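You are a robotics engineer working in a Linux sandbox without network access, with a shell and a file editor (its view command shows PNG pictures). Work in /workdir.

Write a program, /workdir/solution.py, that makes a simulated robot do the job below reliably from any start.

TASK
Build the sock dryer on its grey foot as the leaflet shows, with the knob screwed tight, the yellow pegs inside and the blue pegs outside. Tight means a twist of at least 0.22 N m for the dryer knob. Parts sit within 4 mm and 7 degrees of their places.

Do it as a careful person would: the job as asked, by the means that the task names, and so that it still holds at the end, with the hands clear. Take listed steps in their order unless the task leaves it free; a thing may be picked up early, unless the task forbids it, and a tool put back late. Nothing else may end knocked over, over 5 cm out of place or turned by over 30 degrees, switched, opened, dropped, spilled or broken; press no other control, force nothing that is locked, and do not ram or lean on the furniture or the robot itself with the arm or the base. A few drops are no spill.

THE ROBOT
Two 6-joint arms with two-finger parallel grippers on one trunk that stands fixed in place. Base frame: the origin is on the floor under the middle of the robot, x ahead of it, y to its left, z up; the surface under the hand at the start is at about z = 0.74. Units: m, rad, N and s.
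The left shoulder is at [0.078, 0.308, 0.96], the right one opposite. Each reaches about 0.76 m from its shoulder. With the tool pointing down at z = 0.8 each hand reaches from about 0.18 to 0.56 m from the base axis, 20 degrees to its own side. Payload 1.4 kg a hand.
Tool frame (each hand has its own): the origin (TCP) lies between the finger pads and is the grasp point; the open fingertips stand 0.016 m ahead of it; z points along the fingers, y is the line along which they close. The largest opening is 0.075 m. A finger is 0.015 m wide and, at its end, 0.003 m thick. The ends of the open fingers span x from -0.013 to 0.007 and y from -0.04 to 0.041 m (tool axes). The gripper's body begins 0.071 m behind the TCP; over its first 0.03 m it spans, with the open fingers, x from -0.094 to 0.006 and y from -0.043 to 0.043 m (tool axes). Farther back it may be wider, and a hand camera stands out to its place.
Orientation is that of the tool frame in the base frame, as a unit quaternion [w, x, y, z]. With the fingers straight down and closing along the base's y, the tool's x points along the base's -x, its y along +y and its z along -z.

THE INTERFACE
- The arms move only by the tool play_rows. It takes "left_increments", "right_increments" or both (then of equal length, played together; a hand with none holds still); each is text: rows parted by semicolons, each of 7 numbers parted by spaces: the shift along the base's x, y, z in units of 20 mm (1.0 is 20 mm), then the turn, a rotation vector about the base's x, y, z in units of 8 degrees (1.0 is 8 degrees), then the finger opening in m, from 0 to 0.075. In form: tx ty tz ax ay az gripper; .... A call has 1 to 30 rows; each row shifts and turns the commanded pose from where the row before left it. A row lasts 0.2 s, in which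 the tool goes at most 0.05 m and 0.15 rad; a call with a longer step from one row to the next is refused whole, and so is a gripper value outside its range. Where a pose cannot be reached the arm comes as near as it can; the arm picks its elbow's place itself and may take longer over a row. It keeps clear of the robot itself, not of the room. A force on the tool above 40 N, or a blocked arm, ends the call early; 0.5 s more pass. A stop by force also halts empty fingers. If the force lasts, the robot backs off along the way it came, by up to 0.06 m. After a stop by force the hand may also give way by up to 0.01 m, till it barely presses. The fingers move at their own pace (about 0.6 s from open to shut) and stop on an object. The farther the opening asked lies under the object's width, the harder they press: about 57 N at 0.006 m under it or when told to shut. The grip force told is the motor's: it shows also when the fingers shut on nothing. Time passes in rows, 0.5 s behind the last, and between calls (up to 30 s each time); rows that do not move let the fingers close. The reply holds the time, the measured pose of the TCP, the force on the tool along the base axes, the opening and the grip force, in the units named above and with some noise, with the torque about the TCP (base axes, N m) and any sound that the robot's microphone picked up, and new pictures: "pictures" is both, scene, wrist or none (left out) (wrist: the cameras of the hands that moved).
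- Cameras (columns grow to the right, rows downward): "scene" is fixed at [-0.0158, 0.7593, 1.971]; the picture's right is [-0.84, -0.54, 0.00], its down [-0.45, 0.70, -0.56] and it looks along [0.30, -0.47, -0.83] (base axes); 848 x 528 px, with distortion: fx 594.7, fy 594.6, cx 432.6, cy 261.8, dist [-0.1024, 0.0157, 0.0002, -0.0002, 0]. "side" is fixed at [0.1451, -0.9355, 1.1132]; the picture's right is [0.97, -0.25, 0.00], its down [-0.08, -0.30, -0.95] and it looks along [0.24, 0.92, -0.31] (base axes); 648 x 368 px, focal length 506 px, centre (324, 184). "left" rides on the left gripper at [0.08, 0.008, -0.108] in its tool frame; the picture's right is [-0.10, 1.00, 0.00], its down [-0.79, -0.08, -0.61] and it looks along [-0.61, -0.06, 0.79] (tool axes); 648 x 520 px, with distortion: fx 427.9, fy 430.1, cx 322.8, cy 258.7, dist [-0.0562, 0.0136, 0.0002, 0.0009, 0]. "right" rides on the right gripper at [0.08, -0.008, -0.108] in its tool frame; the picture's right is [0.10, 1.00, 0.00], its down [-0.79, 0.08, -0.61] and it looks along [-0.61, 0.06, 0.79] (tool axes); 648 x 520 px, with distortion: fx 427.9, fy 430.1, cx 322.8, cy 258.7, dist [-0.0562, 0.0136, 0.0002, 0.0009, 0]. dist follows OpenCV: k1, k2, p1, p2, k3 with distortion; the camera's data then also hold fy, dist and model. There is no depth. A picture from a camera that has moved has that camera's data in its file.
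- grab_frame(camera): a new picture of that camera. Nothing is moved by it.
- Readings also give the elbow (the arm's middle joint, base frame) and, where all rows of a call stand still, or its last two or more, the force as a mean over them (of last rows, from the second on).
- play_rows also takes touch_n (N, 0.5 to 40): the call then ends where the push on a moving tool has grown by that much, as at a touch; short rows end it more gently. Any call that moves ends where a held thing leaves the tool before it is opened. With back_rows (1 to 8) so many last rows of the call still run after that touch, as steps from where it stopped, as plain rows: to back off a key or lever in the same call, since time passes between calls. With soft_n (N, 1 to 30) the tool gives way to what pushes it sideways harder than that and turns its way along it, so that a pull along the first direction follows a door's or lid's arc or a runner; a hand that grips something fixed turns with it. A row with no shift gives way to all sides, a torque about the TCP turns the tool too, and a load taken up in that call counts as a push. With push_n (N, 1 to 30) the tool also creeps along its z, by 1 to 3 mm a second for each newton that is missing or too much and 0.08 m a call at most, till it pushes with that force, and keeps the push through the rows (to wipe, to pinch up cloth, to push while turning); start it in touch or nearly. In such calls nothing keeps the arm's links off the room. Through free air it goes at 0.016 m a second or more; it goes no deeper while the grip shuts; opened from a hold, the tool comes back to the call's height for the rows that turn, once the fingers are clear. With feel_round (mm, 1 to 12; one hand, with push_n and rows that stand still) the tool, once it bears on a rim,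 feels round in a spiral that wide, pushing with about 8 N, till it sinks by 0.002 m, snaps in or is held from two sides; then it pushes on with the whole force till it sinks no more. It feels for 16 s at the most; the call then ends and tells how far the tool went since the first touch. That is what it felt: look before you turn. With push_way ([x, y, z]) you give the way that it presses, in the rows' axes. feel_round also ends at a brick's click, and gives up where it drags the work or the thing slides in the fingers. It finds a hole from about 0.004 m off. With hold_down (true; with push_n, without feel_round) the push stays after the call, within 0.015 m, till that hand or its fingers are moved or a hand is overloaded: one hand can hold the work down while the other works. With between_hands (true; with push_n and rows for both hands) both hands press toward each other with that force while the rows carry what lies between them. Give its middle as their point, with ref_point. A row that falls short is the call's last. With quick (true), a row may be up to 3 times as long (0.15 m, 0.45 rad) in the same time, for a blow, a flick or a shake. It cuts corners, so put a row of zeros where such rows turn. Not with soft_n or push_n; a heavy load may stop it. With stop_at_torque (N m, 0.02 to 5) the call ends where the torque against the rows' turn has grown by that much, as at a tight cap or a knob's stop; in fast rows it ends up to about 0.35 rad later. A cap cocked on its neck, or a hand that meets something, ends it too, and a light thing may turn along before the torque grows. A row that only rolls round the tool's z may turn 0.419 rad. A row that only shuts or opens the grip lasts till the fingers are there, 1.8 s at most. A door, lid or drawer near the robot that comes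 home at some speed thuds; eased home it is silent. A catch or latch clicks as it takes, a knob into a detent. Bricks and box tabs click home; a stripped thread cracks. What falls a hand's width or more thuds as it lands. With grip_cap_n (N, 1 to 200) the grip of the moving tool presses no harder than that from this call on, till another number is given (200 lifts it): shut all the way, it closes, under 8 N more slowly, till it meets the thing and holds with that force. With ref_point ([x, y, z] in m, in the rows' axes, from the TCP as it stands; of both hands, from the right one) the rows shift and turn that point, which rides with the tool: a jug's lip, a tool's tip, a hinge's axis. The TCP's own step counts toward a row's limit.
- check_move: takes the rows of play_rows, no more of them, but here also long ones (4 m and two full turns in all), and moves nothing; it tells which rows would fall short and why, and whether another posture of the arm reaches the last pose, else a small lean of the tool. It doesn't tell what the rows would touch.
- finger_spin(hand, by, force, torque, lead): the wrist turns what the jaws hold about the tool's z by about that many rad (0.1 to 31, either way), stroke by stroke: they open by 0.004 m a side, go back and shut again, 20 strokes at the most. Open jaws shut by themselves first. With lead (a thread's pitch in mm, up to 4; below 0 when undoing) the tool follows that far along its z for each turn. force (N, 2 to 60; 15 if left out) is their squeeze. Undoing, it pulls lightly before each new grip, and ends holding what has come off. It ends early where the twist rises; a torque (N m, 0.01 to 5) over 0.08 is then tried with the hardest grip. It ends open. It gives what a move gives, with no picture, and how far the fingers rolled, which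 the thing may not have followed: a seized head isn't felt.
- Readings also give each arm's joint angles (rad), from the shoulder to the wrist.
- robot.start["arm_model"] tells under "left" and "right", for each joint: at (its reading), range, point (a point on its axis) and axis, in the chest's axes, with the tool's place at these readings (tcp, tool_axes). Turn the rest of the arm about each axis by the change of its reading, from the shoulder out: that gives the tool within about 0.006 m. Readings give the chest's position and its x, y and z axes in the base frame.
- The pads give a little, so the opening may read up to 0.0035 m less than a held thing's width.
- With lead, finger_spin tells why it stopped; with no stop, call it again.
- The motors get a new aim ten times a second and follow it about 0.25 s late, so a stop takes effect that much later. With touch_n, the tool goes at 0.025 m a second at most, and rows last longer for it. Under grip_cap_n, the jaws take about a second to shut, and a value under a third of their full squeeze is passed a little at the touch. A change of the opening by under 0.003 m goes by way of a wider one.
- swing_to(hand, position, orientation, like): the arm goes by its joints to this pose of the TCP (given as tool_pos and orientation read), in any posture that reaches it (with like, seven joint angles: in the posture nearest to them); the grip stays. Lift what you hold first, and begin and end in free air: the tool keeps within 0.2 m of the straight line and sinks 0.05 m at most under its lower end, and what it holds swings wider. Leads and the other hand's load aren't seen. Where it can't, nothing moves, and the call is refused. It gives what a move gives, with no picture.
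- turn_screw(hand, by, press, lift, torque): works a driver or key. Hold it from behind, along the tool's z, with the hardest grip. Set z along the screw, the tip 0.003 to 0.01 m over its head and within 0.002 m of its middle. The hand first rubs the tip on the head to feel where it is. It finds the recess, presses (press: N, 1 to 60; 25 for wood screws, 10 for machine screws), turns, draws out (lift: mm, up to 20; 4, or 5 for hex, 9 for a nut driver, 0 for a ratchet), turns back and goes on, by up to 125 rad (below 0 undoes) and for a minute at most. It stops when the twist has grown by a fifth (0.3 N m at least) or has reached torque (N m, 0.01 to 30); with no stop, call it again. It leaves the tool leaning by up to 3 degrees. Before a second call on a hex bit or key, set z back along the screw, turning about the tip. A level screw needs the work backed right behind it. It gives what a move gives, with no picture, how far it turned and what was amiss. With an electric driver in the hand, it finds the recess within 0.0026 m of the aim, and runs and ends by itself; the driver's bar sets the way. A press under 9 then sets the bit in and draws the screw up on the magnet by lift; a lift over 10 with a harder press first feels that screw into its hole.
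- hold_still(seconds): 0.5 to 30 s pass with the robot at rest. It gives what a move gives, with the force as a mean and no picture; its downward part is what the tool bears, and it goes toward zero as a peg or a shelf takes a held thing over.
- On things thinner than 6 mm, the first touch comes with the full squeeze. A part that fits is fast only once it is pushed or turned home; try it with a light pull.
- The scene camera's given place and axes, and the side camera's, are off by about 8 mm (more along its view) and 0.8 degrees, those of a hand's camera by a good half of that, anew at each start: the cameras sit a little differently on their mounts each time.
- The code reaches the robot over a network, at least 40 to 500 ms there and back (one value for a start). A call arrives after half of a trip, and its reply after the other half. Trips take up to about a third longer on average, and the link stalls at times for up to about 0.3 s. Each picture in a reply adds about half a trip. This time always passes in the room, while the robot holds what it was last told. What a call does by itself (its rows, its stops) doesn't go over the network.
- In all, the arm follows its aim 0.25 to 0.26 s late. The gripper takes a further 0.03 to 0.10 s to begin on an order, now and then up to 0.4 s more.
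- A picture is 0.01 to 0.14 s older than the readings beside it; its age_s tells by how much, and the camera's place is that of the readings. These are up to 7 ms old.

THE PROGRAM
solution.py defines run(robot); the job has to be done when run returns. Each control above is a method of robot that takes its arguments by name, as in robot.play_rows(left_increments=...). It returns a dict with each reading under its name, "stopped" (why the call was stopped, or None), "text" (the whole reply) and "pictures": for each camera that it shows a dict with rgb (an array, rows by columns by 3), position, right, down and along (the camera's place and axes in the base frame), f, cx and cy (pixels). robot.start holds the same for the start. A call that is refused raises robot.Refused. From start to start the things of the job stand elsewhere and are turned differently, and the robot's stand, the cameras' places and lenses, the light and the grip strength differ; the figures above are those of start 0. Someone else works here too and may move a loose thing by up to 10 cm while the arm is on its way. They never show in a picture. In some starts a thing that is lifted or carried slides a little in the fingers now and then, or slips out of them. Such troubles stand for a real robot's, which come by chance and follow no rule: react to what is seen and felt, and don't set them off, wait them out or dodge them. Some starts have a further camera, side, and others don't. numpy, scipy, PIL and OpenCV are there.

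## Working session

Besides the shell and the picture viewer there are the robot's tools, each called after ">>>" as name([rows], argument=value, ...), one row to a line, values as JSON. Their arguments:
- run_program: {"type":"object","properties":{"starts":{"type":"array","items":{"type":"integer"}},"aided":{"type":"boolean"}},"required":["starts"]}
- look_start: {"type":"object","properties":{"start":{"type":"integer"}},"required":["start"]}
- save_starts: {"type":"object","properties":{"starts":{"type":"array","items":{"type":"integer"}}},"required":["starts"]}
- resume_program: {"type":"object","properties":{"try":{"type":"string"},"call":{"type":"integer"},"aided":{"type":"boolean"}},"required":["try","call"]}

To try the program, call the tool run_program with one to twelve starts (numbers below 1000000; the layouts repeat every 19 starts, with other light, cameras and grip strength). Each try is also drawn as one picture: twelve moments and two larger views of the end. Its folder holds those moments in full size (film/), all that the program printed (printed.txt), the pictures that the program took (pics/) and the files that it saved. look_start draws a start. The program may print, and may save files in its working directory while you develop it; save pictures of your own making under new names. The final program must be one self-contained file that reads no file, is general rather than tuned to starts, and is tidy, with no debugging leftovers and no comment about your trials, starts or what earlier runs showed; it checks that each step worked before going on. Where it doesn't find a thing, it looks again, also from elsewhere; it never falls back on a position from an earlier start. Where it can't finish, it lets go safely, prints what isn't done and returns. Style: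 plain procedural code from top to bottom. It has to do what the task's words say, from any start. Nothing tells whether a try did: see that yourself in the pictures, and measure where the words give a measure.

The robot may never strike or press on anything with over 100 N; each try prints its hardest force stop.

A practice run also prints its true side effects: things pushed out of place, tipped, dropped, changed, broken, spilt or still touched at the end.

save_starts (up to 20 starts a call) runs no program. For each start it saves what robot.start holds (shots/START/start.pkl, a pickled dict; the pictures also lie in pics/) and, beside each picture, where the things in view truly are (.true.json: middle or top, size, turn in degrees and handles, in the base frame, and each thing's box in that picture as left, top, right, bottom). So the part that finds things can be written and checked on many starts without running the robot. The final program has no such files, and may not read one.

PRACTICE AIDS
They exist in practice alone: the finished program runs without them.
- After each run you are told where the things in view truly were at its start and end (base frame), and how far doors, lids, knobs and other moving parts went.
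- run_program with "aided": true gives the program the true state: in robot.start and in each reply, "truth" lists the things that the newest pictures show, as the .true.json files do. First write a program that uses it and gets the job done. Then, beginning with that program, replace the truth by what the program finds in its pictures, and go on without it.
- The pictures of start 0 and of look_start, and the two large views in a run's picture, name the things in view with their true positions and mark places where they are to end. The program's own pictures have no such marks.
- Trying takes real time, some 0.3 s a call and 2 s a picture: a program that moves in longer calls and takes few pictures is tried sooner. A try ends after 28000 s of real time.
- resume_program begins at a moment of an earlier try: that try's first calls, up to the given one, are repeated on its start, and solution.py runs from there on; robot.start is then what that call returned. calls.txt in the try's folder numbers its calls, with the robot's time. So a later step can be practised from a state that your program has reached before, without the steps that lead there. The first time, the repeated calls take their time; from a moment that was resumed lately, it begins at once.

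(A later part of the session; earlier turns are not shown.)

```bash
cd /workdir && cat src/80_job.py
```

```text
# ---------------------------------------------------------------- making room

BEST_SITE = np.array([0.295, 0.025])
DRYER_ROOM = make_model(TEAL, [MODELS['dish']['edges'][:, :14]],
                        [(0, 0, 119, 0, 18, 33), (0, 0, 70, 0, 0, 18), (0, 0, 12, 0, 33, 232)])
DRYER_BLOCKS = np.vstack([DRYER_ROOM['blocks'], np.array([0, 0, 121, 0, 215, 225]) * MM])
SMALL = ('arm', 'hub', 'knob')


def way_gap(name, sites):
    """For each site, the gap between a thing and the foot on its way there, and between it and the dish there."""
    foot, part = PARTS['foot']['T'][:3, 3], PARTS[name]
    ways = shift(foot + np.linspace(0, 1, 9)[:, None, None] * (sites - foot))
    gaps = gap_to(load_balls('foot', ways), part['model'], part['T'])
    way = np.where(gaps[1:].min(0) < gaps[0] - 0.001, gaps[1:].min(0), 0.05)
    balls = stuffing(DRYER_ROOM)
    return way, gap_to((sites[:, None] + balls[:, :3], balls[:, 3]), part['model'], part['T'])


def choose_site():
    """Where the dryer is built: both hands must reach its top, and the dish needs room."""
    sites = np.mgrid[0.29:0.4:0.01, -0.04:0.14:0.01, TABLE:TABLE + 0.5].reshape(3, -1).T
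    costs = norm((sites[:, :2] - BEST_SITE) * [60, 30])
    for name, part in PARTS.items():
        if name != 'foot' and part['on'] is None:
            way, room = way_gap(name, sites)
            if part['kind'] in SMALL:
                costs += 0.5 * ((way < 0.012) | (room < 0.022))
            else:
                costs += 400 * np.maximum(0.012 - way, 0) + (name != 'dish') * 400 * np.maximum(0.014 - room, 0)
    return sites[costs.argmin()]


def with_dryer(site):
    return np.vstack([ROOM, DRYER_BLOCKS + [site[0], site[1], 0, 0, TABLE, TABLE]])


def within_reach(name, room):
    costs = grips(PARTS[name]['kind'])['firm']
    return any((np.isfinite(taking_costs(hand, name, PARTS[name]['T'], costs, room=room))).sum() > 3 for hand in SIDE)


def free_spots(name, pose, turning):
    """Poses like this one on free spots of the table, well clear of the dryer and of the foot's way; the best first."""
    part, site, random = PARTS[name], STATE['site'], STATE['random']
    centres, radii = load_balls(name, pose)
    places = random.uniform([0.26, -0.48, 0], [0.55, 0.5, 0], (900, 3)) + UP * (TABLE - (centres[:, 2] - radii).min())
    centred = shift(carry(pose, part['model']['middle']) * [-1, -1, 0]) @ pose
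    spots = shift(places) @ turn(2, random.normal(0, turning, len(places))) @ centred
    balls = load_balls(name, spots)
    gap = np.min([clearance(balls, [name], ROOM[1:]), gap_to(balls, DRYER_ROOM, shift(site))] +
                 [gap_to(balls, MODELS['foot'], shift(p)) for p in np.linspace(PARTS['foot']['T'][:3, 3], site, 5)], 0)
    costs = 4 * norm((places - middle_of(part))[:, :2]) + 3 * np.maximum(places[:, 0] - 0.42, 0)
    costs += 60 * (0.05 - gap) + 9 * (gap < 0.02)
    return spots[np.argsort(costs)[:min((gap > 0.02).sum(), 50)]]


def move_aside(name):
    """Lays a small part on a free spot."""
    part, table = PARTS[name], grips(PARTS[name]['kind'])
    spots = free_spots(name, part['T'], 1.2)
    best = (np.inf, None, None, None)
    for hand in SIDE:
        costs = taking_costs(hand, name, part['T'], table['cost'] + part['failed'])
        for rank, spot in enumerate(spots):
            if costs.min() + 0.03 * rank < best[0]:
                total = taking_costs(hand, name, spot, costs, 60, with_dryer(STATE['site'])) + 0.03 * rank
                best = min(best, (total.min(), hand, total.argmin(), spot), key=lambda b: b[0])
    _, hand, number, spot = best
    if hand is None:
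        raise Trouble('no way to move the ' + name)
    print('aside', name, hand, '%.1f' % _)  # DEBUG
    take_up(hand, name, number)
    put_away(hand, [spot])


def set_down(hand, spot):
    H = HANDS[hand]
    name = H['holds']
    travel(hand, shift(UP * 0.035) @ spot @ inv(H['grasp']))
    slide_to(hand, shift(UP * 0.006) @ spot @ inv(H['grasp']))
    press(hand, [shift(-UP * 0.003) @ spot @ inv(H['grasp'])], [NONE])
    let_go(hand, 'loose', back=STANDOFF)
    PARTS[name]['failed'] = 0
    note(name, spot, [])
    locate(take_picture(hand), name)


def put_away(hand, wanted=()):
    """Lays down what a hand holds: where it is wanted, or in a pose in which it rests, or else as low as it can."""
    H = HANDS[hand]
    name, part = H['holds'], PARTS[H['holds']]
    rests = rests_of(part['kind'])[::2]
    anyhow = [pointing(NONE, 0, lean * DEG) @ turn(0, roll * DEG) @ H['grasp'] for lean in range(-30, 76, 15)
              for roll in (-40, 0, 40)]
    for given, poses in ((wanted, []), ([T for on, T, _ in part['homes'] if on is None], rests), ([], anyhow)):
        spots = np.array([*given, *[T for pose in poses for T in free_spots(name, pose, 3)], EYE])
        at, middles = spots @ inv(H['grasp']), carry(spots, part['model']['middle'])
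        costs = 4 * norm(middles - middle_of(part)) + 150 * (middles[:, 2] - TABLE) * (poses is anyhow)
        costs = np.where(clearance(load_balls(name, spots), [name]) > -0.004, costs, np.inf)
        keys = np.stack([at, at @ shift(-UP * STANDOFF), shift(UP * 0.04) @ at], 1)
        costs = stance_costs(hand, keys, np.full(len(at), H['held_width'] + 0.01), costs, [name], least=0)
        if np.isfinite(costs.min()):
            return set_down(hand, spots[costs.argmin()])
    raise Trouble('no place to lay the %s down' % name)


def slide_foot(site):
    """The foot is too heavy to lift; it is drawn over the table by its boss, and turned square to the robot."""
    table, start = grips('foot'), PARTS['foot']['T']
    goal = shift(site) @ turn(2, heading(start) - wrap(heading(start), np.pi / 2))
    best = (np.inf, None, None)
    for hand in SIDE:
        costs = table['cost'] + table['placing'] + 0.2 * (hand == 'right') + PARTS['foot']['failed']
        for share in (0, 0.5, 1):
            costs = taking_costs(hand, 'foot', blend(start, goal, share), costs, 600)
        best = min(best, (costs.min(), hand, costs.argmin()), key=lambda b: b[0])
    _, hand, number = best
    if hand is None:
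        raise Trouble('cannot reach the foot')
    if gap_to_other_hand(hand, gripper_balls(goal @ table['pose'][number], OPEN)) < 0.05:
        park(OTHER[hand])
    take(hand, 'foot', number)
    target = goal @ inv(HANDS[hand]['grasp'])
    upright, lead = tool(hand), lead_for(hand, UP * 6.0, middle_of(PARTS['foot']))
    for _ in range(40):
        now = error_about(upright[:3, 3], tool(hand), upright) * [1, 1, 0, 0, 0, 1]
        miss = error_about(upright[:3, 3], target, upright) * [1, 1, 0, 0, 0, 1] - now
        if norm(miss[:3]) < 0.0055 and abs(miss[5]) < 3 * DEG or norm(STATE['reply'][hand + '_ft_force']) > 26:
            break
        share = min(1, 0.016 / (norm(miss[:3]) + 1e-9), 0.2 / (abs(miss[5]) + 1e-9))
        step = shift(upright[:3, 3]) @ delta(now + share * miss) @ shift(-upright[:3, 3]) @ upright
        aims = np.linspace(HANDS[hand]['q'], joints_for(hand, step), 4)[[1, 2, 3, 3]] + lead
        if send({hand: links(hand, aims)[3]}):
            break
        lead = aims[-1] - HANDS[hand]['q']
    let_go(hand, 'loose', back=STANDOFF)
    T = PARTS['foot']['T']
    note('foot', shift([*T[:2, 3], TABLE]) @ turn(2, heading(T)), [])
    set_opening(hand, OPEN)
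    locate(look(hand), 'foot')


def make_room():
    """One move toward a clear site with the foot on it."""
    if holder():
        return put_away(holder())
    if missing():
        search([], STATE['lost_at'])
    if 'foot' not in PARTS:
        raise Trouble('cannot find the foot')
    site, foot = STATE.setdefault('site', choose_site()), PARTS['foot']['T']
    placed = norm(foot[:3, 3] - site) < 0.012 and abs(wrap(heading(foot), np.pi / 2)) < 7 * DEG
    small = [name for name, part in PARTS.items() if part['kind'] in SMALL]
    for name in small:
        way, room = way_gap(name, (foot[:3, 3] if placed else site)[None])
        if way[0] < 0.012 or room[0] < (0.012 if placed else 0.022):
            return move_aside(name)
    if not placed:
        return slide_foot(site)
    for name in small:
        if not PARTS[name].get('reach_checked'):
            PARTS[name]['reach_checked'] = True
            if not within_reach(name, with_dryer(site)) and within_reach(name, ROOM):
                return move_aside(name)
    STATE['room_made'] = True


# ---------------------------------------------------------------- the job

ORDER = ('dish', 'post', 'hub', 'arm', 'knob', 'yellow', 'blue')


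def holder():
    return next((hand for hand in SIDE if HANDS[hand]['holds']), None)


def fetch(kind):
    """Takes up the part of this kind that is easiest to fit."""
    loose = [name for name in names_of(kind) if PARTS[name]['state'] == 'loose']
    if not loose:
        search([], STATE['lost_at'])
        raise Trouble('no %s at hand' % kind)
    goals = goals_for(kind)
    cost, hand, number, _, name = min([(*plan_direct(name, goals), name) for name in loose], key=lambda p: p[0])
    for other in loose if cost > 3.5 else []:
        plans = (cost, hand, number, name), (*plan_hand_over(other, goals), other)
        cost, hand, number, name = min(plans, key=lambda p: p[0])
        if np.isfinite(cost):
            break
    if hand is None:
        return move_aside(loose[STATE['random'].integers(len(loose))])
    print('take', name, hand, '%.1f' % cost)  # DEBUG
    take_up(hand, name, number)


def check_seat(pic, name):
    """Makes sure by sight that a part which has been let go sits in its place."""
    part = PARTS[name]
    allowed = 0.012 if name == 'knob' else 0.0035 if part['kind'] in HEADS else 0.0055
    height = lowest_seen(pic, name, allowed)
    if np.isinf(height):
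        lose(name)
        find_dryer()
        look_for(name, part)
        raise Trouble('the %s was not seen in its place' % name)
    if height > allowed:
        part.update(state='loose', T=part['T'] @ shift(UP * height))
        raise Trouble('the %s is not home' % name)


def fit_one(kind):
    """Fits one more part of this kind, going on from whatever a hand holds."""
    if holder() and PARTS[HANDS[holder()]['holds']]['kind'] != kind:
        return put_away(holder())
    if not holder():
        return fetch(kind)
    hand = holder()
    place = choose_place(hand)
    if place is None:
        hand = hand_over(hand, goals_for(kind))
        place = choose_place(hand)
    if place is None:
        raise Trouble('cannot reach the place of the ' + kind)
    on, seat = place
    name = HANDS[hand]['holds']
    put_in(hand, on, seat)
    PARTS[name]['place'] = place
    let_go(hand, 'fitted', on)
    set_pose(name, PARTS[on]['T'] @ seat)
    check_seat(take_picture(hand), name)


def inspect():
    """A last look at the finished dryer; a peg that has left its place is fitted again."""
    pic = find_dryer()
    for name in fitted('yellow') + fitted('blue'):
        check_seat(pic, name)
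    for hand in SIDE:
        park(hand)
    STATE['inspected'] = True


# ---------------------------------------------------------------- when something goes wrong

def back_off(hand):
    """Draws a hand out of a tight place: up or back, or sideways if only the robot is near."""
    H = HANDS[hand]
    place, H['place'] = H['place'], None
    if H['holds'] and place:
        draw_out(hand, *place)
    if not H['holds'] and H['opening'] == 0 and H['width'] > 0.004:
        relax(hand, H['width'] + 0.01)
    for _ in range(4):
        if travel_gap(hand, H['q']) < 0.006:
            now = tool(hand)
            ways = [UP * 0.025] + [-0.03 * now[:3, 2]] * (not H['holds'])
            if clearance(present_balls(hand, H['q']), room=ROOM[:1]) > 0.006 and not HANDS[OTHER[hand]]['holds']:
                ways += list(0.025 * turns(8)[:, :3, 0])
            q = joints_for(hand, shift(np.array(ways)[:, None] * [[0.3], [0.6], [1]]) @ now)
            gaps = np.where(slack(q).min(1) > 0, travel_gap(hand, np.nan_to_num(q)).mean(1), -1)
            if gaps.max() > travel_gap(hand, H['q']) - 0.001:
                slide_to(hand, shift(ways[gaps.argmax()]) @ now, 0.008, free=False)


def look_for(name, part):
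    """Looks for a part that has left the fingers, first in the holes that it came from or was going to."""
    for on, T, seat in part['homes']:
        if on in PARTS and norm(carry(T, part['model']['middle']) - STATE['lost_at']) < 0.09:
            T = T if seat is None else PARTS[on]['T'] @ seat
            pic = picture_of(carry(T, part['model']['edges'][::3, :3]), 0.2, 0.32, [on])
            found = track(pic, part['model'], T, [0.004] * 3 + [0.03] * 3, 0.01)
            if found['score'] > 0.6 and found['count'] > 15:
                add_part(name, part['kind'], found['T'], on)
                PARTS[name]['homes'] = part['homes']
                if seat is not None:
                    PARTS[name].update(place=(on, seat), state='fitted')
                    if lowest_seen(pic, name, 0.0035) > (0.012 if name == 'knob' else 0.0035):
                        PARTS[name]['state'] = 'loose'
                return
    search([], STATE['lost_at'])


def recover(troubles):
    """After a trouble: the hands back off, what is lost is looked for, and a grip that keeps failing is given up."""
    slipped = [(hand, H['holds'], PARTS[H['holds']]) for hand, H in HANDS.items() if has_slipped(hand)]
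    for hand, name, _ in slipped:
        HANDS[hand]['holds'] = None
        lose(name)
    for hand in sorted(SIDE, key=lambda h: bool(HANDS[h]['holds'])):
        back_off(hand)
    for _, name, part in slipped:
        look_for(name, part)
    for hand in free_hands() if troubles > 1 else []:
        park(hand)
    if holder() and troubles % 4 == 0:
        put_away(holder())


def attempt_to(action, *arguments, tries=1):
    """Runs an action till it goes through; tells whether it did."""
    for _ in range(tries):
        try:
            action(*arguments)
            return True
        except Exception as trouble:
            print('trying again:', trouble)
            if not isinstance(trouble, Trouble): print(traceback.format_exc())  # DEBUG
    return False


def lower_and_open(hand):
    """The last resort for a held thing: it goes straight down till it touches something, and is let go there."""
    fall = (load_balls(HANDS[hand]['holds'], PARTS[HANDS[hand]['holds']]['T'])[0][:, 2] - TABLE).min()
    follow({hand: straight(hand, shift(-UP * fall) @ tool(hand))[1:]}, free=False, touch_n=6)
    let_go(hand, 'loose')


def withdraw():
    """Leaves both hands empty and clear of everything."""
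    attempt_to(recover, 1, tries=2)
    for hand in SIDE:
        if HANDS[hand]['holds']:
            attempt_to(lambda: HANDS[hand]['holds'] and put_away(hand), tries=3) or attempt_to(lower_and_open, hand)
    for hand in [*SIDE, *SIDE]:
        attempt_to(park, hand)


# ---------------------------------------------------------------- the whole job

def open_steps():
    """The steps of the leaflet that are still open, in their order: name, function, arguments."""
    steps = [] if STATE.get('room_made') else [('the foot', make_room)]
    for kind in ORDER:
        steps += [('%s %d' % (kind, k + 1), fit_one, kind) for k in range(len(fitted(kind)), WANTED[kind])]
        if kind == 'knob' and 'twist' not in PARTS.get('knob', {}):
            steps.append(('tightening the knob', tighten))
    return steps + ([] if STATE.get('inspected') else [('the last look', inspect)])


def build():
    """Works on the open steps in their order, till none is left or one of them keeps failing."""
    rounds, troubles = {}, {}
    while open_steps():
        name, *step = open_steps()[0]
        rounds[name] = rounds.get(name, 0) + 1
        if rounds[name] > 48 or troubles.get(name, 0) > 19:
            return
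        if not attempt_to(*step):
            troubles[name] = troubles.get(name, 0) + 1
            attempt_to(recover, troubles[name], tries=3)


def run(robot):
    set_up(robot)
    if attempt_to(survey, robot):
        build()
    withdraw()
    left = [step[0] for step in open_steps()]
    print('Not done: ' + ', '.join(left) if left else 'The sock dryer is built.')
```

```bash
cd /workdir && cat src/50_find.py
```

```text
# ---------------------------------------------------------------- finding things

CELL = 0.005
GRID = np.stack(np.meshgrid(np.arange(0.15, 0.84, CELL), np.arange(-0.64, 0.66, CELL), indexing='ij'), -1)
ROUGH = [0.04, 0.04, 0.025, 0.07, 0.07, 0.15]
FINE = [0.006, 0.006, 0.003, 0.012, 0.012, 0.12]
FIXTURES = ('stand', 'rack', 'block', 'leaflet')


def lying(kind, pose, height):
    """A resting pose with the model's middle over the origin at this height (mm)."""
    return shift(UP * height * MM) @ pose @ shift(-MODELS[kind]['middle'])


def turns(count, period=2 * np.pi):
    return turn(2, np.arange(count) * period / count)


def either_way(poses):
    return [turn(2, yaw * DEG) @ T for T in poses for yaw in (0, 180)]


SQUARE = list(turns(8, np.pi / 2))
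AS_LAID_OUT = dict(
    foot=SQUARE, dish=[EYE], hub=SQUARE, knob=[EYE], block=SQUARE, rack=[EYE], leaflet=[EYE],
    stand=[shift([holes * STAND_PITCH, 0, 0]) for holes in (0, -1, 1)],
    arm=either_way([lying('arm', turn(0, np.pi / 2), 9), lying('arm', turn(0, -np.pi / 2), 9),
                    lying('arm', turn(1, 11 * DEG), 6.4), lying('arm', EYE, 19.5)]))
FALLEN = dict(
    arm=either_way([lying('arm', turn(0, np.pi), 14.5)]), hub=[lying('hub', T @ turn(0, np.pi), 11) for T in SQUARE],
    knob=[lying('knob', turn(0, np.pi), 9.5)], post=either_way([lying('post', turn(1, np.pi / 2), 8)]),
    **{colour: either_way([lying(colour, turn(1, 92.5 * DEG) @ turn(2, np.pi / 2), 5.9),
                           lying(colour, turn(1, 83 * DEG), 7.6)])
       for colour in ('yellow', 'blue')})
# What gives a kind away from above: colours, their height, and patches (x, y, hx, hy) of them; hy = 0 is a disc.
CUES = dict(foot=([PLAIN], 0.018, [(0, 0, 66, 0)]), dish=([TEAL], 0.01, [(0, 0, 114, 0)]),
            hub=([TEAL], 0.014, [(0, 0, 28, 0)]),
            knob=([TEAL], 0.009, [(0, 0, 20, 0)]), block=([WOOD], 0.025, [(0, 0, 42, 0)]),
            arm=([PLAIN], 0.016, [(0, 0, 54, 9)]),
            stand=([YELLOW, BLUE], 0.075, [(*T[:2, 3] / MM, 11, 8) for T in STAND_PLACES]),
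            rack=([WOOD], 0.014, [(0, s * 30, 90, 7) for s in (1, -1)]), leaflet=([PLAIN], 0.002, [(12, 0, 12, 213)]),
            post=([PLAIN], 0.012, [(0, 0, 100, 8)]), yellow=([YELLOW], 0.008, [(0, 0, 30, 7)]),
            blue=([BLUE], 0.008, [(0, 0, 30, 7)]))


def rests_of(kind):
    return AS_LAID_OUT.get(kind, []) + FALLEN.get(kind, [])


def add_part(name, kind, T, on=None):
    state = 'fixed' if kind in FIXTURES else 'loose'
    PARTS[name] = dict(kind=kind, model=MODELS[kind], T=T, on=on, state=state, mark=None, failed=0, homes=[])


def riders(name):
    return [other for other, part in PARTS.items() if part['on'] == name and part['state'] == 'loose']


def appearance(name):
    """The drawing to fit for a thing, and the things in it: the stand has its pegs' heads, the block its post."""
    part = PARTS[name]
    others = riders(name) if part['kind'] in ('stand', 'block') else []
    return joined(part['model'], [(HEADS.get(PARTS[o]['kind'], PARTS[o]['model']), inv(part['T']) @ PARTS[o]['T'])
                                  for o in others]), [name, *others]


def as_laid_out(kind):
    if kind == 'leaflet':
        return dict(MODELS[kind], solids=[])
    if kind == 'stand':
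        return joined(MODELS[kind], [(draw_peg_head(YELLOW_OR_BLUE), T) for T in STAND_PLACES])
    return joined(MODELS[kind], [(MODELS['post'], POST_IN_BLOCK)] if kind == 'block' else [])


def covers_for(pic, middle, size, leave_out=(), margin=0.8 * MM):
    """All that may hide a thing of this size from the camera."""
    eye = pic['T'][:3, 3]
    way = middle - eye
    covers = own_covers(pic) + [(gripper_solids(pic['other_width']), pic['other_tool'], 0.003)]
    for name, part in PARTS.items():
        to = middle_of(part) - eye
        along = np.clip(to @ way / (way @ way), 0, 1)
        if name not in leave_out and norm(to - along * way) < part['model']['size'] + size + 0.005:
            covers.append((part['model']['solids'], part['T'], margin))
    return covers


def from_above(pictures, colours, height):
    """How much of the colours the pictures show at each cell of the grid, and how often the cell was seen."""
    points = np.c_[GRID.reshape(-1, 2), np.full(GRID[..., 0].size, height)]
    total, count = np.zeros(len(points)), np.zeros(len(points))
    for pic in pictures:
        covers = own_covers(pic, 3 * MM) + [(p['model']['solids'], p['T'], 0.008 if name == 'leaflet' else 0.003)
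                                            for name, p in PARTS.items() if name != 'rack' and p['on'] != 'stand']
        uv, seen = in_view(pic, points, covers)
        total[seen] += np.max([colour_at(pic, colour, uv[seen]) for colour in colours], 0)
        count += seen
    return (total / np.maximum(count, 1)).reshape(GRID.shape[:2]), count.reshape(GRID.shape[:2])


def proposals(pictures, cue, level=TABLE):
    """Places where the pictures show the cue with other colours round it: (match, pose), the best first."""
    colours, height, patches = cue
    amount, count = from_above(pictures, colours, level + height)
    reach = int(max(np.hypot(abs(x) + hx, abs(y) + hy) for x, y, hx, hy in patches) * MM / CELL) + 8
    cells = np.stack(np.meshgrid(*[np.arange(-reach, reach + 1) * CELL] * 2, [0], indexing='ij'), -1)[:, :, 0]
    blocks = np.array([(*patch, -999, 999) for patch in patches]) * MM
    yaws = np.arange(-90, 90, 6) * DEG if patches[0][3] else np.zeros(1)
    seen = (count > 0).astype(np.float32)
    matches = []
    for yaw in yaws:
        local = cells @ turn(2, yaw)[:3, :3]
        out = block_distance(blocks, local)
        inside, around = out < 0.001, (out > 0.007) & (out < 0.02 + 0.1 * height)
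        if patches[0][3] > 100:
            around &= local[..., 0] < 0.015
        match = 0
        for sign, area in ((1, inside), (-1, around)):
            kernel = (area / area.sum()).astype(np.float32)
            known = cv2.filter2D(seen, -1, kernel, borderType=cv2.BORDER_CONSTANT)
            coloured = cv2.filter2D(amount.astype(np.float32), -1, kernel, borderType=cv2.BORDER_CONSTANT)
            match = match + sign * coloured / (0.25 + 0.75 * known)
        matches.append(match)
    best, which = np.max(matches, 0), np.argmax(matches, 0)
    peaks = np.argwhere((best >= cv2.dilate(best, np.ones((7, 7), np.uint8))) & (best > 0.22))
    return sorted([(best[i, j], shift([*GRID[i, j], level]) @ turn(2, yaws[which[i, j]])) for i, j in peaks],
                  key=lambda p: -p[0])


def range_to(pic, point):
    return norm(point - pic['T'][:3, 3])


def at_height(pic, T, point, height):
    """Slides a pose along the line of sight till its point (part frame) is at this height."""
    at = carry(T, point)
    way = at - pic['T'][:3, 3]
    return shift(way * (height - at[2]) / min(way[2], -0.05)) @ T


def track(pic, model, guess, doubt, reach, leave_out=(), about=None, yaws=(0,)):
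    """Fits a drawing that is expected within reach (m) of the guess, at one of the yaws.
    The doubt holds about its middle or the given point."""
    middle = carry(guess, model['middle'])
    covers = covers_for(pic, middle, model['size'] + reach, leave_out)
    best = scan(pic, model, guess @ turn(2, yaws), int(min(reach * pic['f'] / range_to(pic, middle), 70)) + 2, covers)
    if not best:
        return dict(NO_FIT, T=guess)
    spans = (10, 8, 6, 4, 3, 2, 2) if reach > 0.02 else (6, 4, 3, 2, 2)
    return fit(pic, model, guess, shift(middle if about is None else about), doubt, covers, best[0][1], spans)


def best_views(pictures, model, T, leave_out=()):
    """The pictures that show a good share of the thing, the best first."""
    middle, points = carry(T, model['middle']), carry(T, model['edges'][::3, :3])
    shares = [in_view(pic, points, covers_for(pic, middle, model['size'], leave_out))[1].mean() for pic in pictures]
    order = np.argsort([range_to(pic, middle) - 0.6 * share for pic, share in zip(pictures, shares)])
    return [pictures[k] for k in order if shares[k] > 0.35]


def is_long(model):
    """Whether the thing's turn on the table is plain from its outline."""
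    return (model['blocks'][:, 3] > 0).any() and model['size'] > 0.03


def shows_bore(pic, T):
    """Whether the picture shows a dark spot where a knob in this pose has its bore."""
    rings = np.multiply.outer([0.002, 0.01], turns(24)[:, :3, 0])
    uv = project(pic, carry(inv(pic['T']) @ T, rings)).astype(np.float32)
    inner, outer = cv2.remap(layers(pic)[0], uv[..., 0], uv[..., 1], cv2.INTER_LINEAR)[..., 0]
    return inner.min() < 0.85 * outer.min()


def identify(pictures, model, place, rests, rough=False, leave_out=()):
    """Tries the resting poses at a place. Gives how well the pictures bear out the best, its pose and its fits."""
    views = best_views(pictures, model, place @ rests[0], leave_out)[:9 if rough else 4]
    doubt = ROUGH if rough else FINE
    best = (0, None, [])
    for pic in views[:2]:
        middle = carry(place @ rests[0], model['middle'])
        covers = covers_for(pic, middle, model['size'] + 0.02, leave_out)
        reach = int(min((0.04 if rough else 0.018) * pic['f'] / range_to(pic, middle), 60))
        swings = turn(2, np.arange(-15, 16, 5) * DEG) if len(rests) > 1 and is_long(model) else [EYE]
        tried = [(*hit, rest) for rest in rests for hit in scan(pic, model, place @ swings @ rest, reach, covers)[:1]]
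        for _, T, rest in sorted(tried, key=lambda t: -t[0])[:4]:
            T = at_height(pic, T, model['middle'], carry(place @ rest, model['middle'])[2])
            first = fit(pic, model, T, shift(carry(T, model['middle'])), doubt, covers, None, (10, 8, 6, 4, 3, 2))
            if first['score'] < 0.3:
                continue
            base = first['T'] @ inv(rest)
            T = shift([*base[:2, 3], place[2, 3]]) @ turn(2, heading(base)) @ rest
            fits = [(view, track(view, model, T, doubt, 0.05 if rough else 0.011, leave_out)) for view in views]
            if model.get('bored') and T[2, 2] < 0 and not any(shows_bore(view, f['T']) for view, f in fits):
                continue
            support = sum(f['score'] * f['shown'] for _, f in fits) / (30 + sum(f['shown'] for _, f in fits))
            best = max(best, (support, T, fits), key=lambda b: b[0])
        if best[0] > 0.8:
            break
    return best


def note(name, T, fits, doubt=ON_TABLE):
    """Takes a thing's new place and lets its sightings count in the calibration."""
    set_pose(name, T)
    new_mark(name, doubt)
    for pic, found in fits:
        if found['score'] > 0.55 and found['count'] > 30:
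            add_sighting(pic, PARTS[name]['mark'], found)


def names_of(kind):
    return [name for name, part in PARTS.items() if part['kind'] == kind]


def missing():
    return [kind for kind, wanted in WANTED.items() if len(names_of(kind)) < wanted and kind not in STATE['absent']]


def fitted(kind):
    return [name for name in names_of(kind) if PARTS[name]['state'] == 'fitted']


def forget(name):
    for other in [other for other, part in PARTS.items() if part['on'] == name]:
        forget(other)
    del PARTS[name]


def taken(model, T):
    """Whether a known thing fills the place of this one."""
    balls = stuffing(model)
    return clearance((carry(T, balls[:, :3]), balls[:, 3])) < -0.007


def discover(pictures, kind, sure, first_time):
    """Adds the missing things of a kind. At first all lie as laid out; later they may have fallen."""
    rough = first_time and kind in ('foot', 'dish', 'stand')
    rests = AS_LAID_OUT.get(kind, []) if first_time else rests_of(kind)
    groups = [[pic] for pic in pictures] if rough else [pictures]
    places = [p for group in groups for p in proposals(group, CUES[kind])[:10]]
    if kind in FALLEN and 'dish' in PARTS and not first_time:
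        dish = PARTS['dish']['T']
        places += [p for p in proposals(pictures, CUES[kind], dish[2, 3] + 0.0032) if norm((p[1] - dish)[:2, 3]) < 0.11]
    doubtful = []
    for _, place in sorted(places, key=lambda p: -p[0])[:4 + 2 * WANTED[kind]] if rests else []:
        if kind in missing() and all(norm(middle_of(PARTS[o]) - place[:3, 3]) > 0.03 for o in names_of(kind)):
            found = identify(pictures, as_laid_out(kind), place, rests, rough)
            if found[0] > 0.65:
                enter(pictures, kind, found, rough)
            elif found[0] > sure:
                doubtful.append(found)
    for found in sorted(doubtful, key=lambda f: -f[0]):
        enter(pictures, kind, found, rough)


def peg_colours(fits):
    """The colour of the peg in each hole of the stand: the four yellowest heads are yellow."""
    heads = carry(np.array(STAND_PLACES), UP * 0.009)
    yellowness = np.zeros(len(heads))
    for pic, found in fits:
        if found['score'] > 0.4:
            uv, seen = in_view(pic, carry(found['T'], heads), own_covers(pic))
            yellowness += found['score'] * seen * (colour_at(pic, YELLOW, uv) - colour_at(pic, BLUE, uv))
    return ['yellow' if rank < WANTED['yellow'] else 'blue' for rank in np.argsort(np.argsort(-yellowness))]


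def enter(pictures, kind, found, rough):
    _, T, fits = found
    if kind not in missing() or kind in FALLEN and taken(MODELS[kind], T):
        return
    name = kind if WANTED[kind] == 1 else next(kind + str(k) for k in range(9) if kind + str(k) not in PARTS)
    add_part(name, kind, T)
    note(name, T, [] if kind == 'leaflet' else fits)
    if kind == 'block':
        add_part('post', 'post', T @ POST_IN_BLOCK, on=name)
    if kind == 'stand':
        for k, (colour, place) in enumerate(zip(peg_colours(fits), STAND_PLACES)):
            add_part(colour + str(k), colour, T @ place, on=name)
    calibrate(8 if rough else 2)
    for pic in pictures:
        place_camera(pic)


# The large things come first: they calibrate the arms for the small ones.
WANTED = dict(foot=1, dish=1, stand=1, block=1, leaflet=1, hub=1, knob=1, rack=1, arm=4, post=1, yellow=4, blue=4)


def discover_all(pictures, sure, first_time):
    for kind in WANTED:
        if kind in missing():
            discover(pictures, kind, sure, first_time)


# ---------------------------------------------------------------- looking

SURVEY = [((0.23, 0.38, 0.96), -70, 0), ((0.29, 0.17, 1.0), -30, -2), ((0.36, 0.16, 0.97), -15, 14),
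          ((0.36, 0.42, 0.98), 5, 12), ((0.24, 0.22, 0.96), 70, 0)]


def share_seen(hand, T, points, leave_out):
    """The share of the points that the hand's camera would see from the tool pose T."""
    pic = dict(HANDS[hand]['lens'], tool=T, T=T @ HANDS[hand]['mount'], width=OPEN,
               other_tool=tool(OTHER[hand]), other_width=HANDS[OTHER[hand]]['width'])
    middle = points.mean(0)
    return in_view(pic, points, covers_for(pic, middle, norm(points - middle).max(), leave_out, 0.003))[1].mean()


def viewpoints(hand, points, near, far, leave_out=(), liking=lambda sight: -0.3 * sight[:, 2]):
    """Free poses for a look at the points, as (merit, share seen, hand, tool pose). liking judges lines of sight."""
    random, count, middle = STATE['random'], 1500, points.mean(0)
    R = pointing(np.zeros((count, 3)), random.uniform(-np.pi, np.pi, count), random.uniform(-30, 50, count) * DEG)
    R = R @ turn(0, random.normal(0, 0.15, count))
    rays = unit(np.c_[random.uniform(-0.12, 0.12, count), random.uniform(-0.35, 0.1, count), np.ones(count)])
    looked_at = R @ HANDS[hand]['mount'] @ shift(rays * random.uniform(near, far, (count, 1)))
    poses = shift(middle - carry(looked_at, np.zeros(3))) @ R
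    poses[0] = tool(hand)
    q = joints_for(hand, poses, 2)
    way = middle - (poses @ HANDS[hand]['mount'])[:, :3, 3]
    effort = norm((q - HANDS[hand]['q']) * JOINT_REACH)
    merit = liking(unit(way)) - 1.5 * norm(way) - 0.25 * effort + np.minimum(slack(q), 0.25)
    order, best = np.argsort(-merit)[slack(q[np.argsort(-merit)]) > 0.08], []
    for first in range(0, len(order), 150):
        if len(best) < 30:
            some = order[first:first + 150]
            balls = arm_balls(hand, q[some], poses[some], OPEN)
            best += list(some[(clearance(balls) > 0.026) & (gap_to_other_hand(hand, balls) > 0.044)][:40])
    shares = [share_seen(hand, poses[k], points, leave_out) for k in best]
    return [(merit[k] + 2 * share, share, hand, poses[k]) for k, share in zip(best, shares)]


def free_hands():
    return [hand for hand in SIDE if not HANDS[hand]['holds']]


def picture_of(points, near=0.2, far=0.36, leave_out=(), **options):
    """Takes a picture of the points with the free hand that can see them best."""
    views = [(-9, 0, None, None)]
    for farther in (0, 0.08, 0.18):
        views += [view for hand in free_hands()
                  for view in viewpoints(hand, points, near + farther / 2, far + farther, leave_out, **options)]
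        _, share, hand, T = max(views, key=lambda v: v[0])
        if share > 0.5:
            break
    if hand is None:
        raise Trouble('no place to look from')
    if norm(twist(inv(tool(hand)) @ T)) > 0.01:
        travel(hand, T)
    if HANDS[hand]['opening'] < OPEN:
        fingers(hand, OPEN)
    return take_picture(hand)


def next_to_see(pictures, kind, near, tried):
    """Points round the likeliest place of a missing thing: where its colour shows, or where no picture has looked."""
    colours, height, _ = CUES[kind]
    amount, count = from_above(pictures, colours, TABLE + height)
    points = np.dstack([GRID, np.full(count.shape, TABLE + height)])
    bare = clearance((points.reshape(-1, 1, 3) + UP * 0.004, np.zeros(1))).reshape(count.shape) > 0.004
    bare &= (GRID[..., 0] > 0.165) & (GRID[..., 0] < 0.76) & (np.abs(GRID[..., 1]) < 0.56)
    interest = cv2.GaussianBlur(bare * (amount * 5 + (count == 0)), (0, 0), 0.04 / CELL)
    interest *= 1 / (1 + (norm(GRID - near[:2]) / (0.6 if near[2] == 0 else 0.12)) ** 2)
    for place in tried:
        interest *= 1 - 0.9 * np.exp(-0.5 * (norm(GRID - place) / 0.06) ** 2)
    tried.append(GRID.reshape(-1, 2)[interest.argmax()])
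    return points[::3, ::3][(bare & (norm(GRID - tried[-1]) < 0.09))[::3, ::3]]


def search(pictures, near, first_time=False):
    """Looks from one place after another till all things are known."""
    tried = []
    for attempt in range(12):
        if pictures:
            discover_all(pictures, 0.65 if attempt < 3 else 0.55 if attempt < 7 else 0.47, first_time)
        if not missing():
            return
        try:
            pictures.append(picture_of(next_to_see(pictures, missing()[0], near, tried), 0.24, 0.4))
        except Trouble as trouble:
            print('looking elsewhere:', trouble)
    print('not found so far:', ', '.join(missing()))
    STATE['absent'] += [kind for kind in missing() if kind in ('rack', 'leaflet')]


def survey(robot):
    """Both hands look over the table from a few places high above it."""
    pictures = [take_picture(hand, robot.start['pictures'][hand]) for hand in SIDE]
    for position, yaw, lean in SURVEY:
        poses = {hand: pointing(np.multiply(position, [1, s, 1]), yaw * s * DEG, lean * DEG)
                 for hand, s in SIDE.items()}
        follow({hand: paced(hand, straight(hand, poses[hand])) for hand in SIDE})
        pictures += [take_picture(hand) for hand in SIDE]
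    for hand in SIDE:
        own = [pic for pic in pictures if pic['hand'] == hand]
        learn_table_colour(hand, own)
        learn_mount(hand, own[:4])
        HANDS[hand]['lens'] = own[0]
    search([place_camera(pic) for pic in pictures], STATE['lost_at'], True)
```

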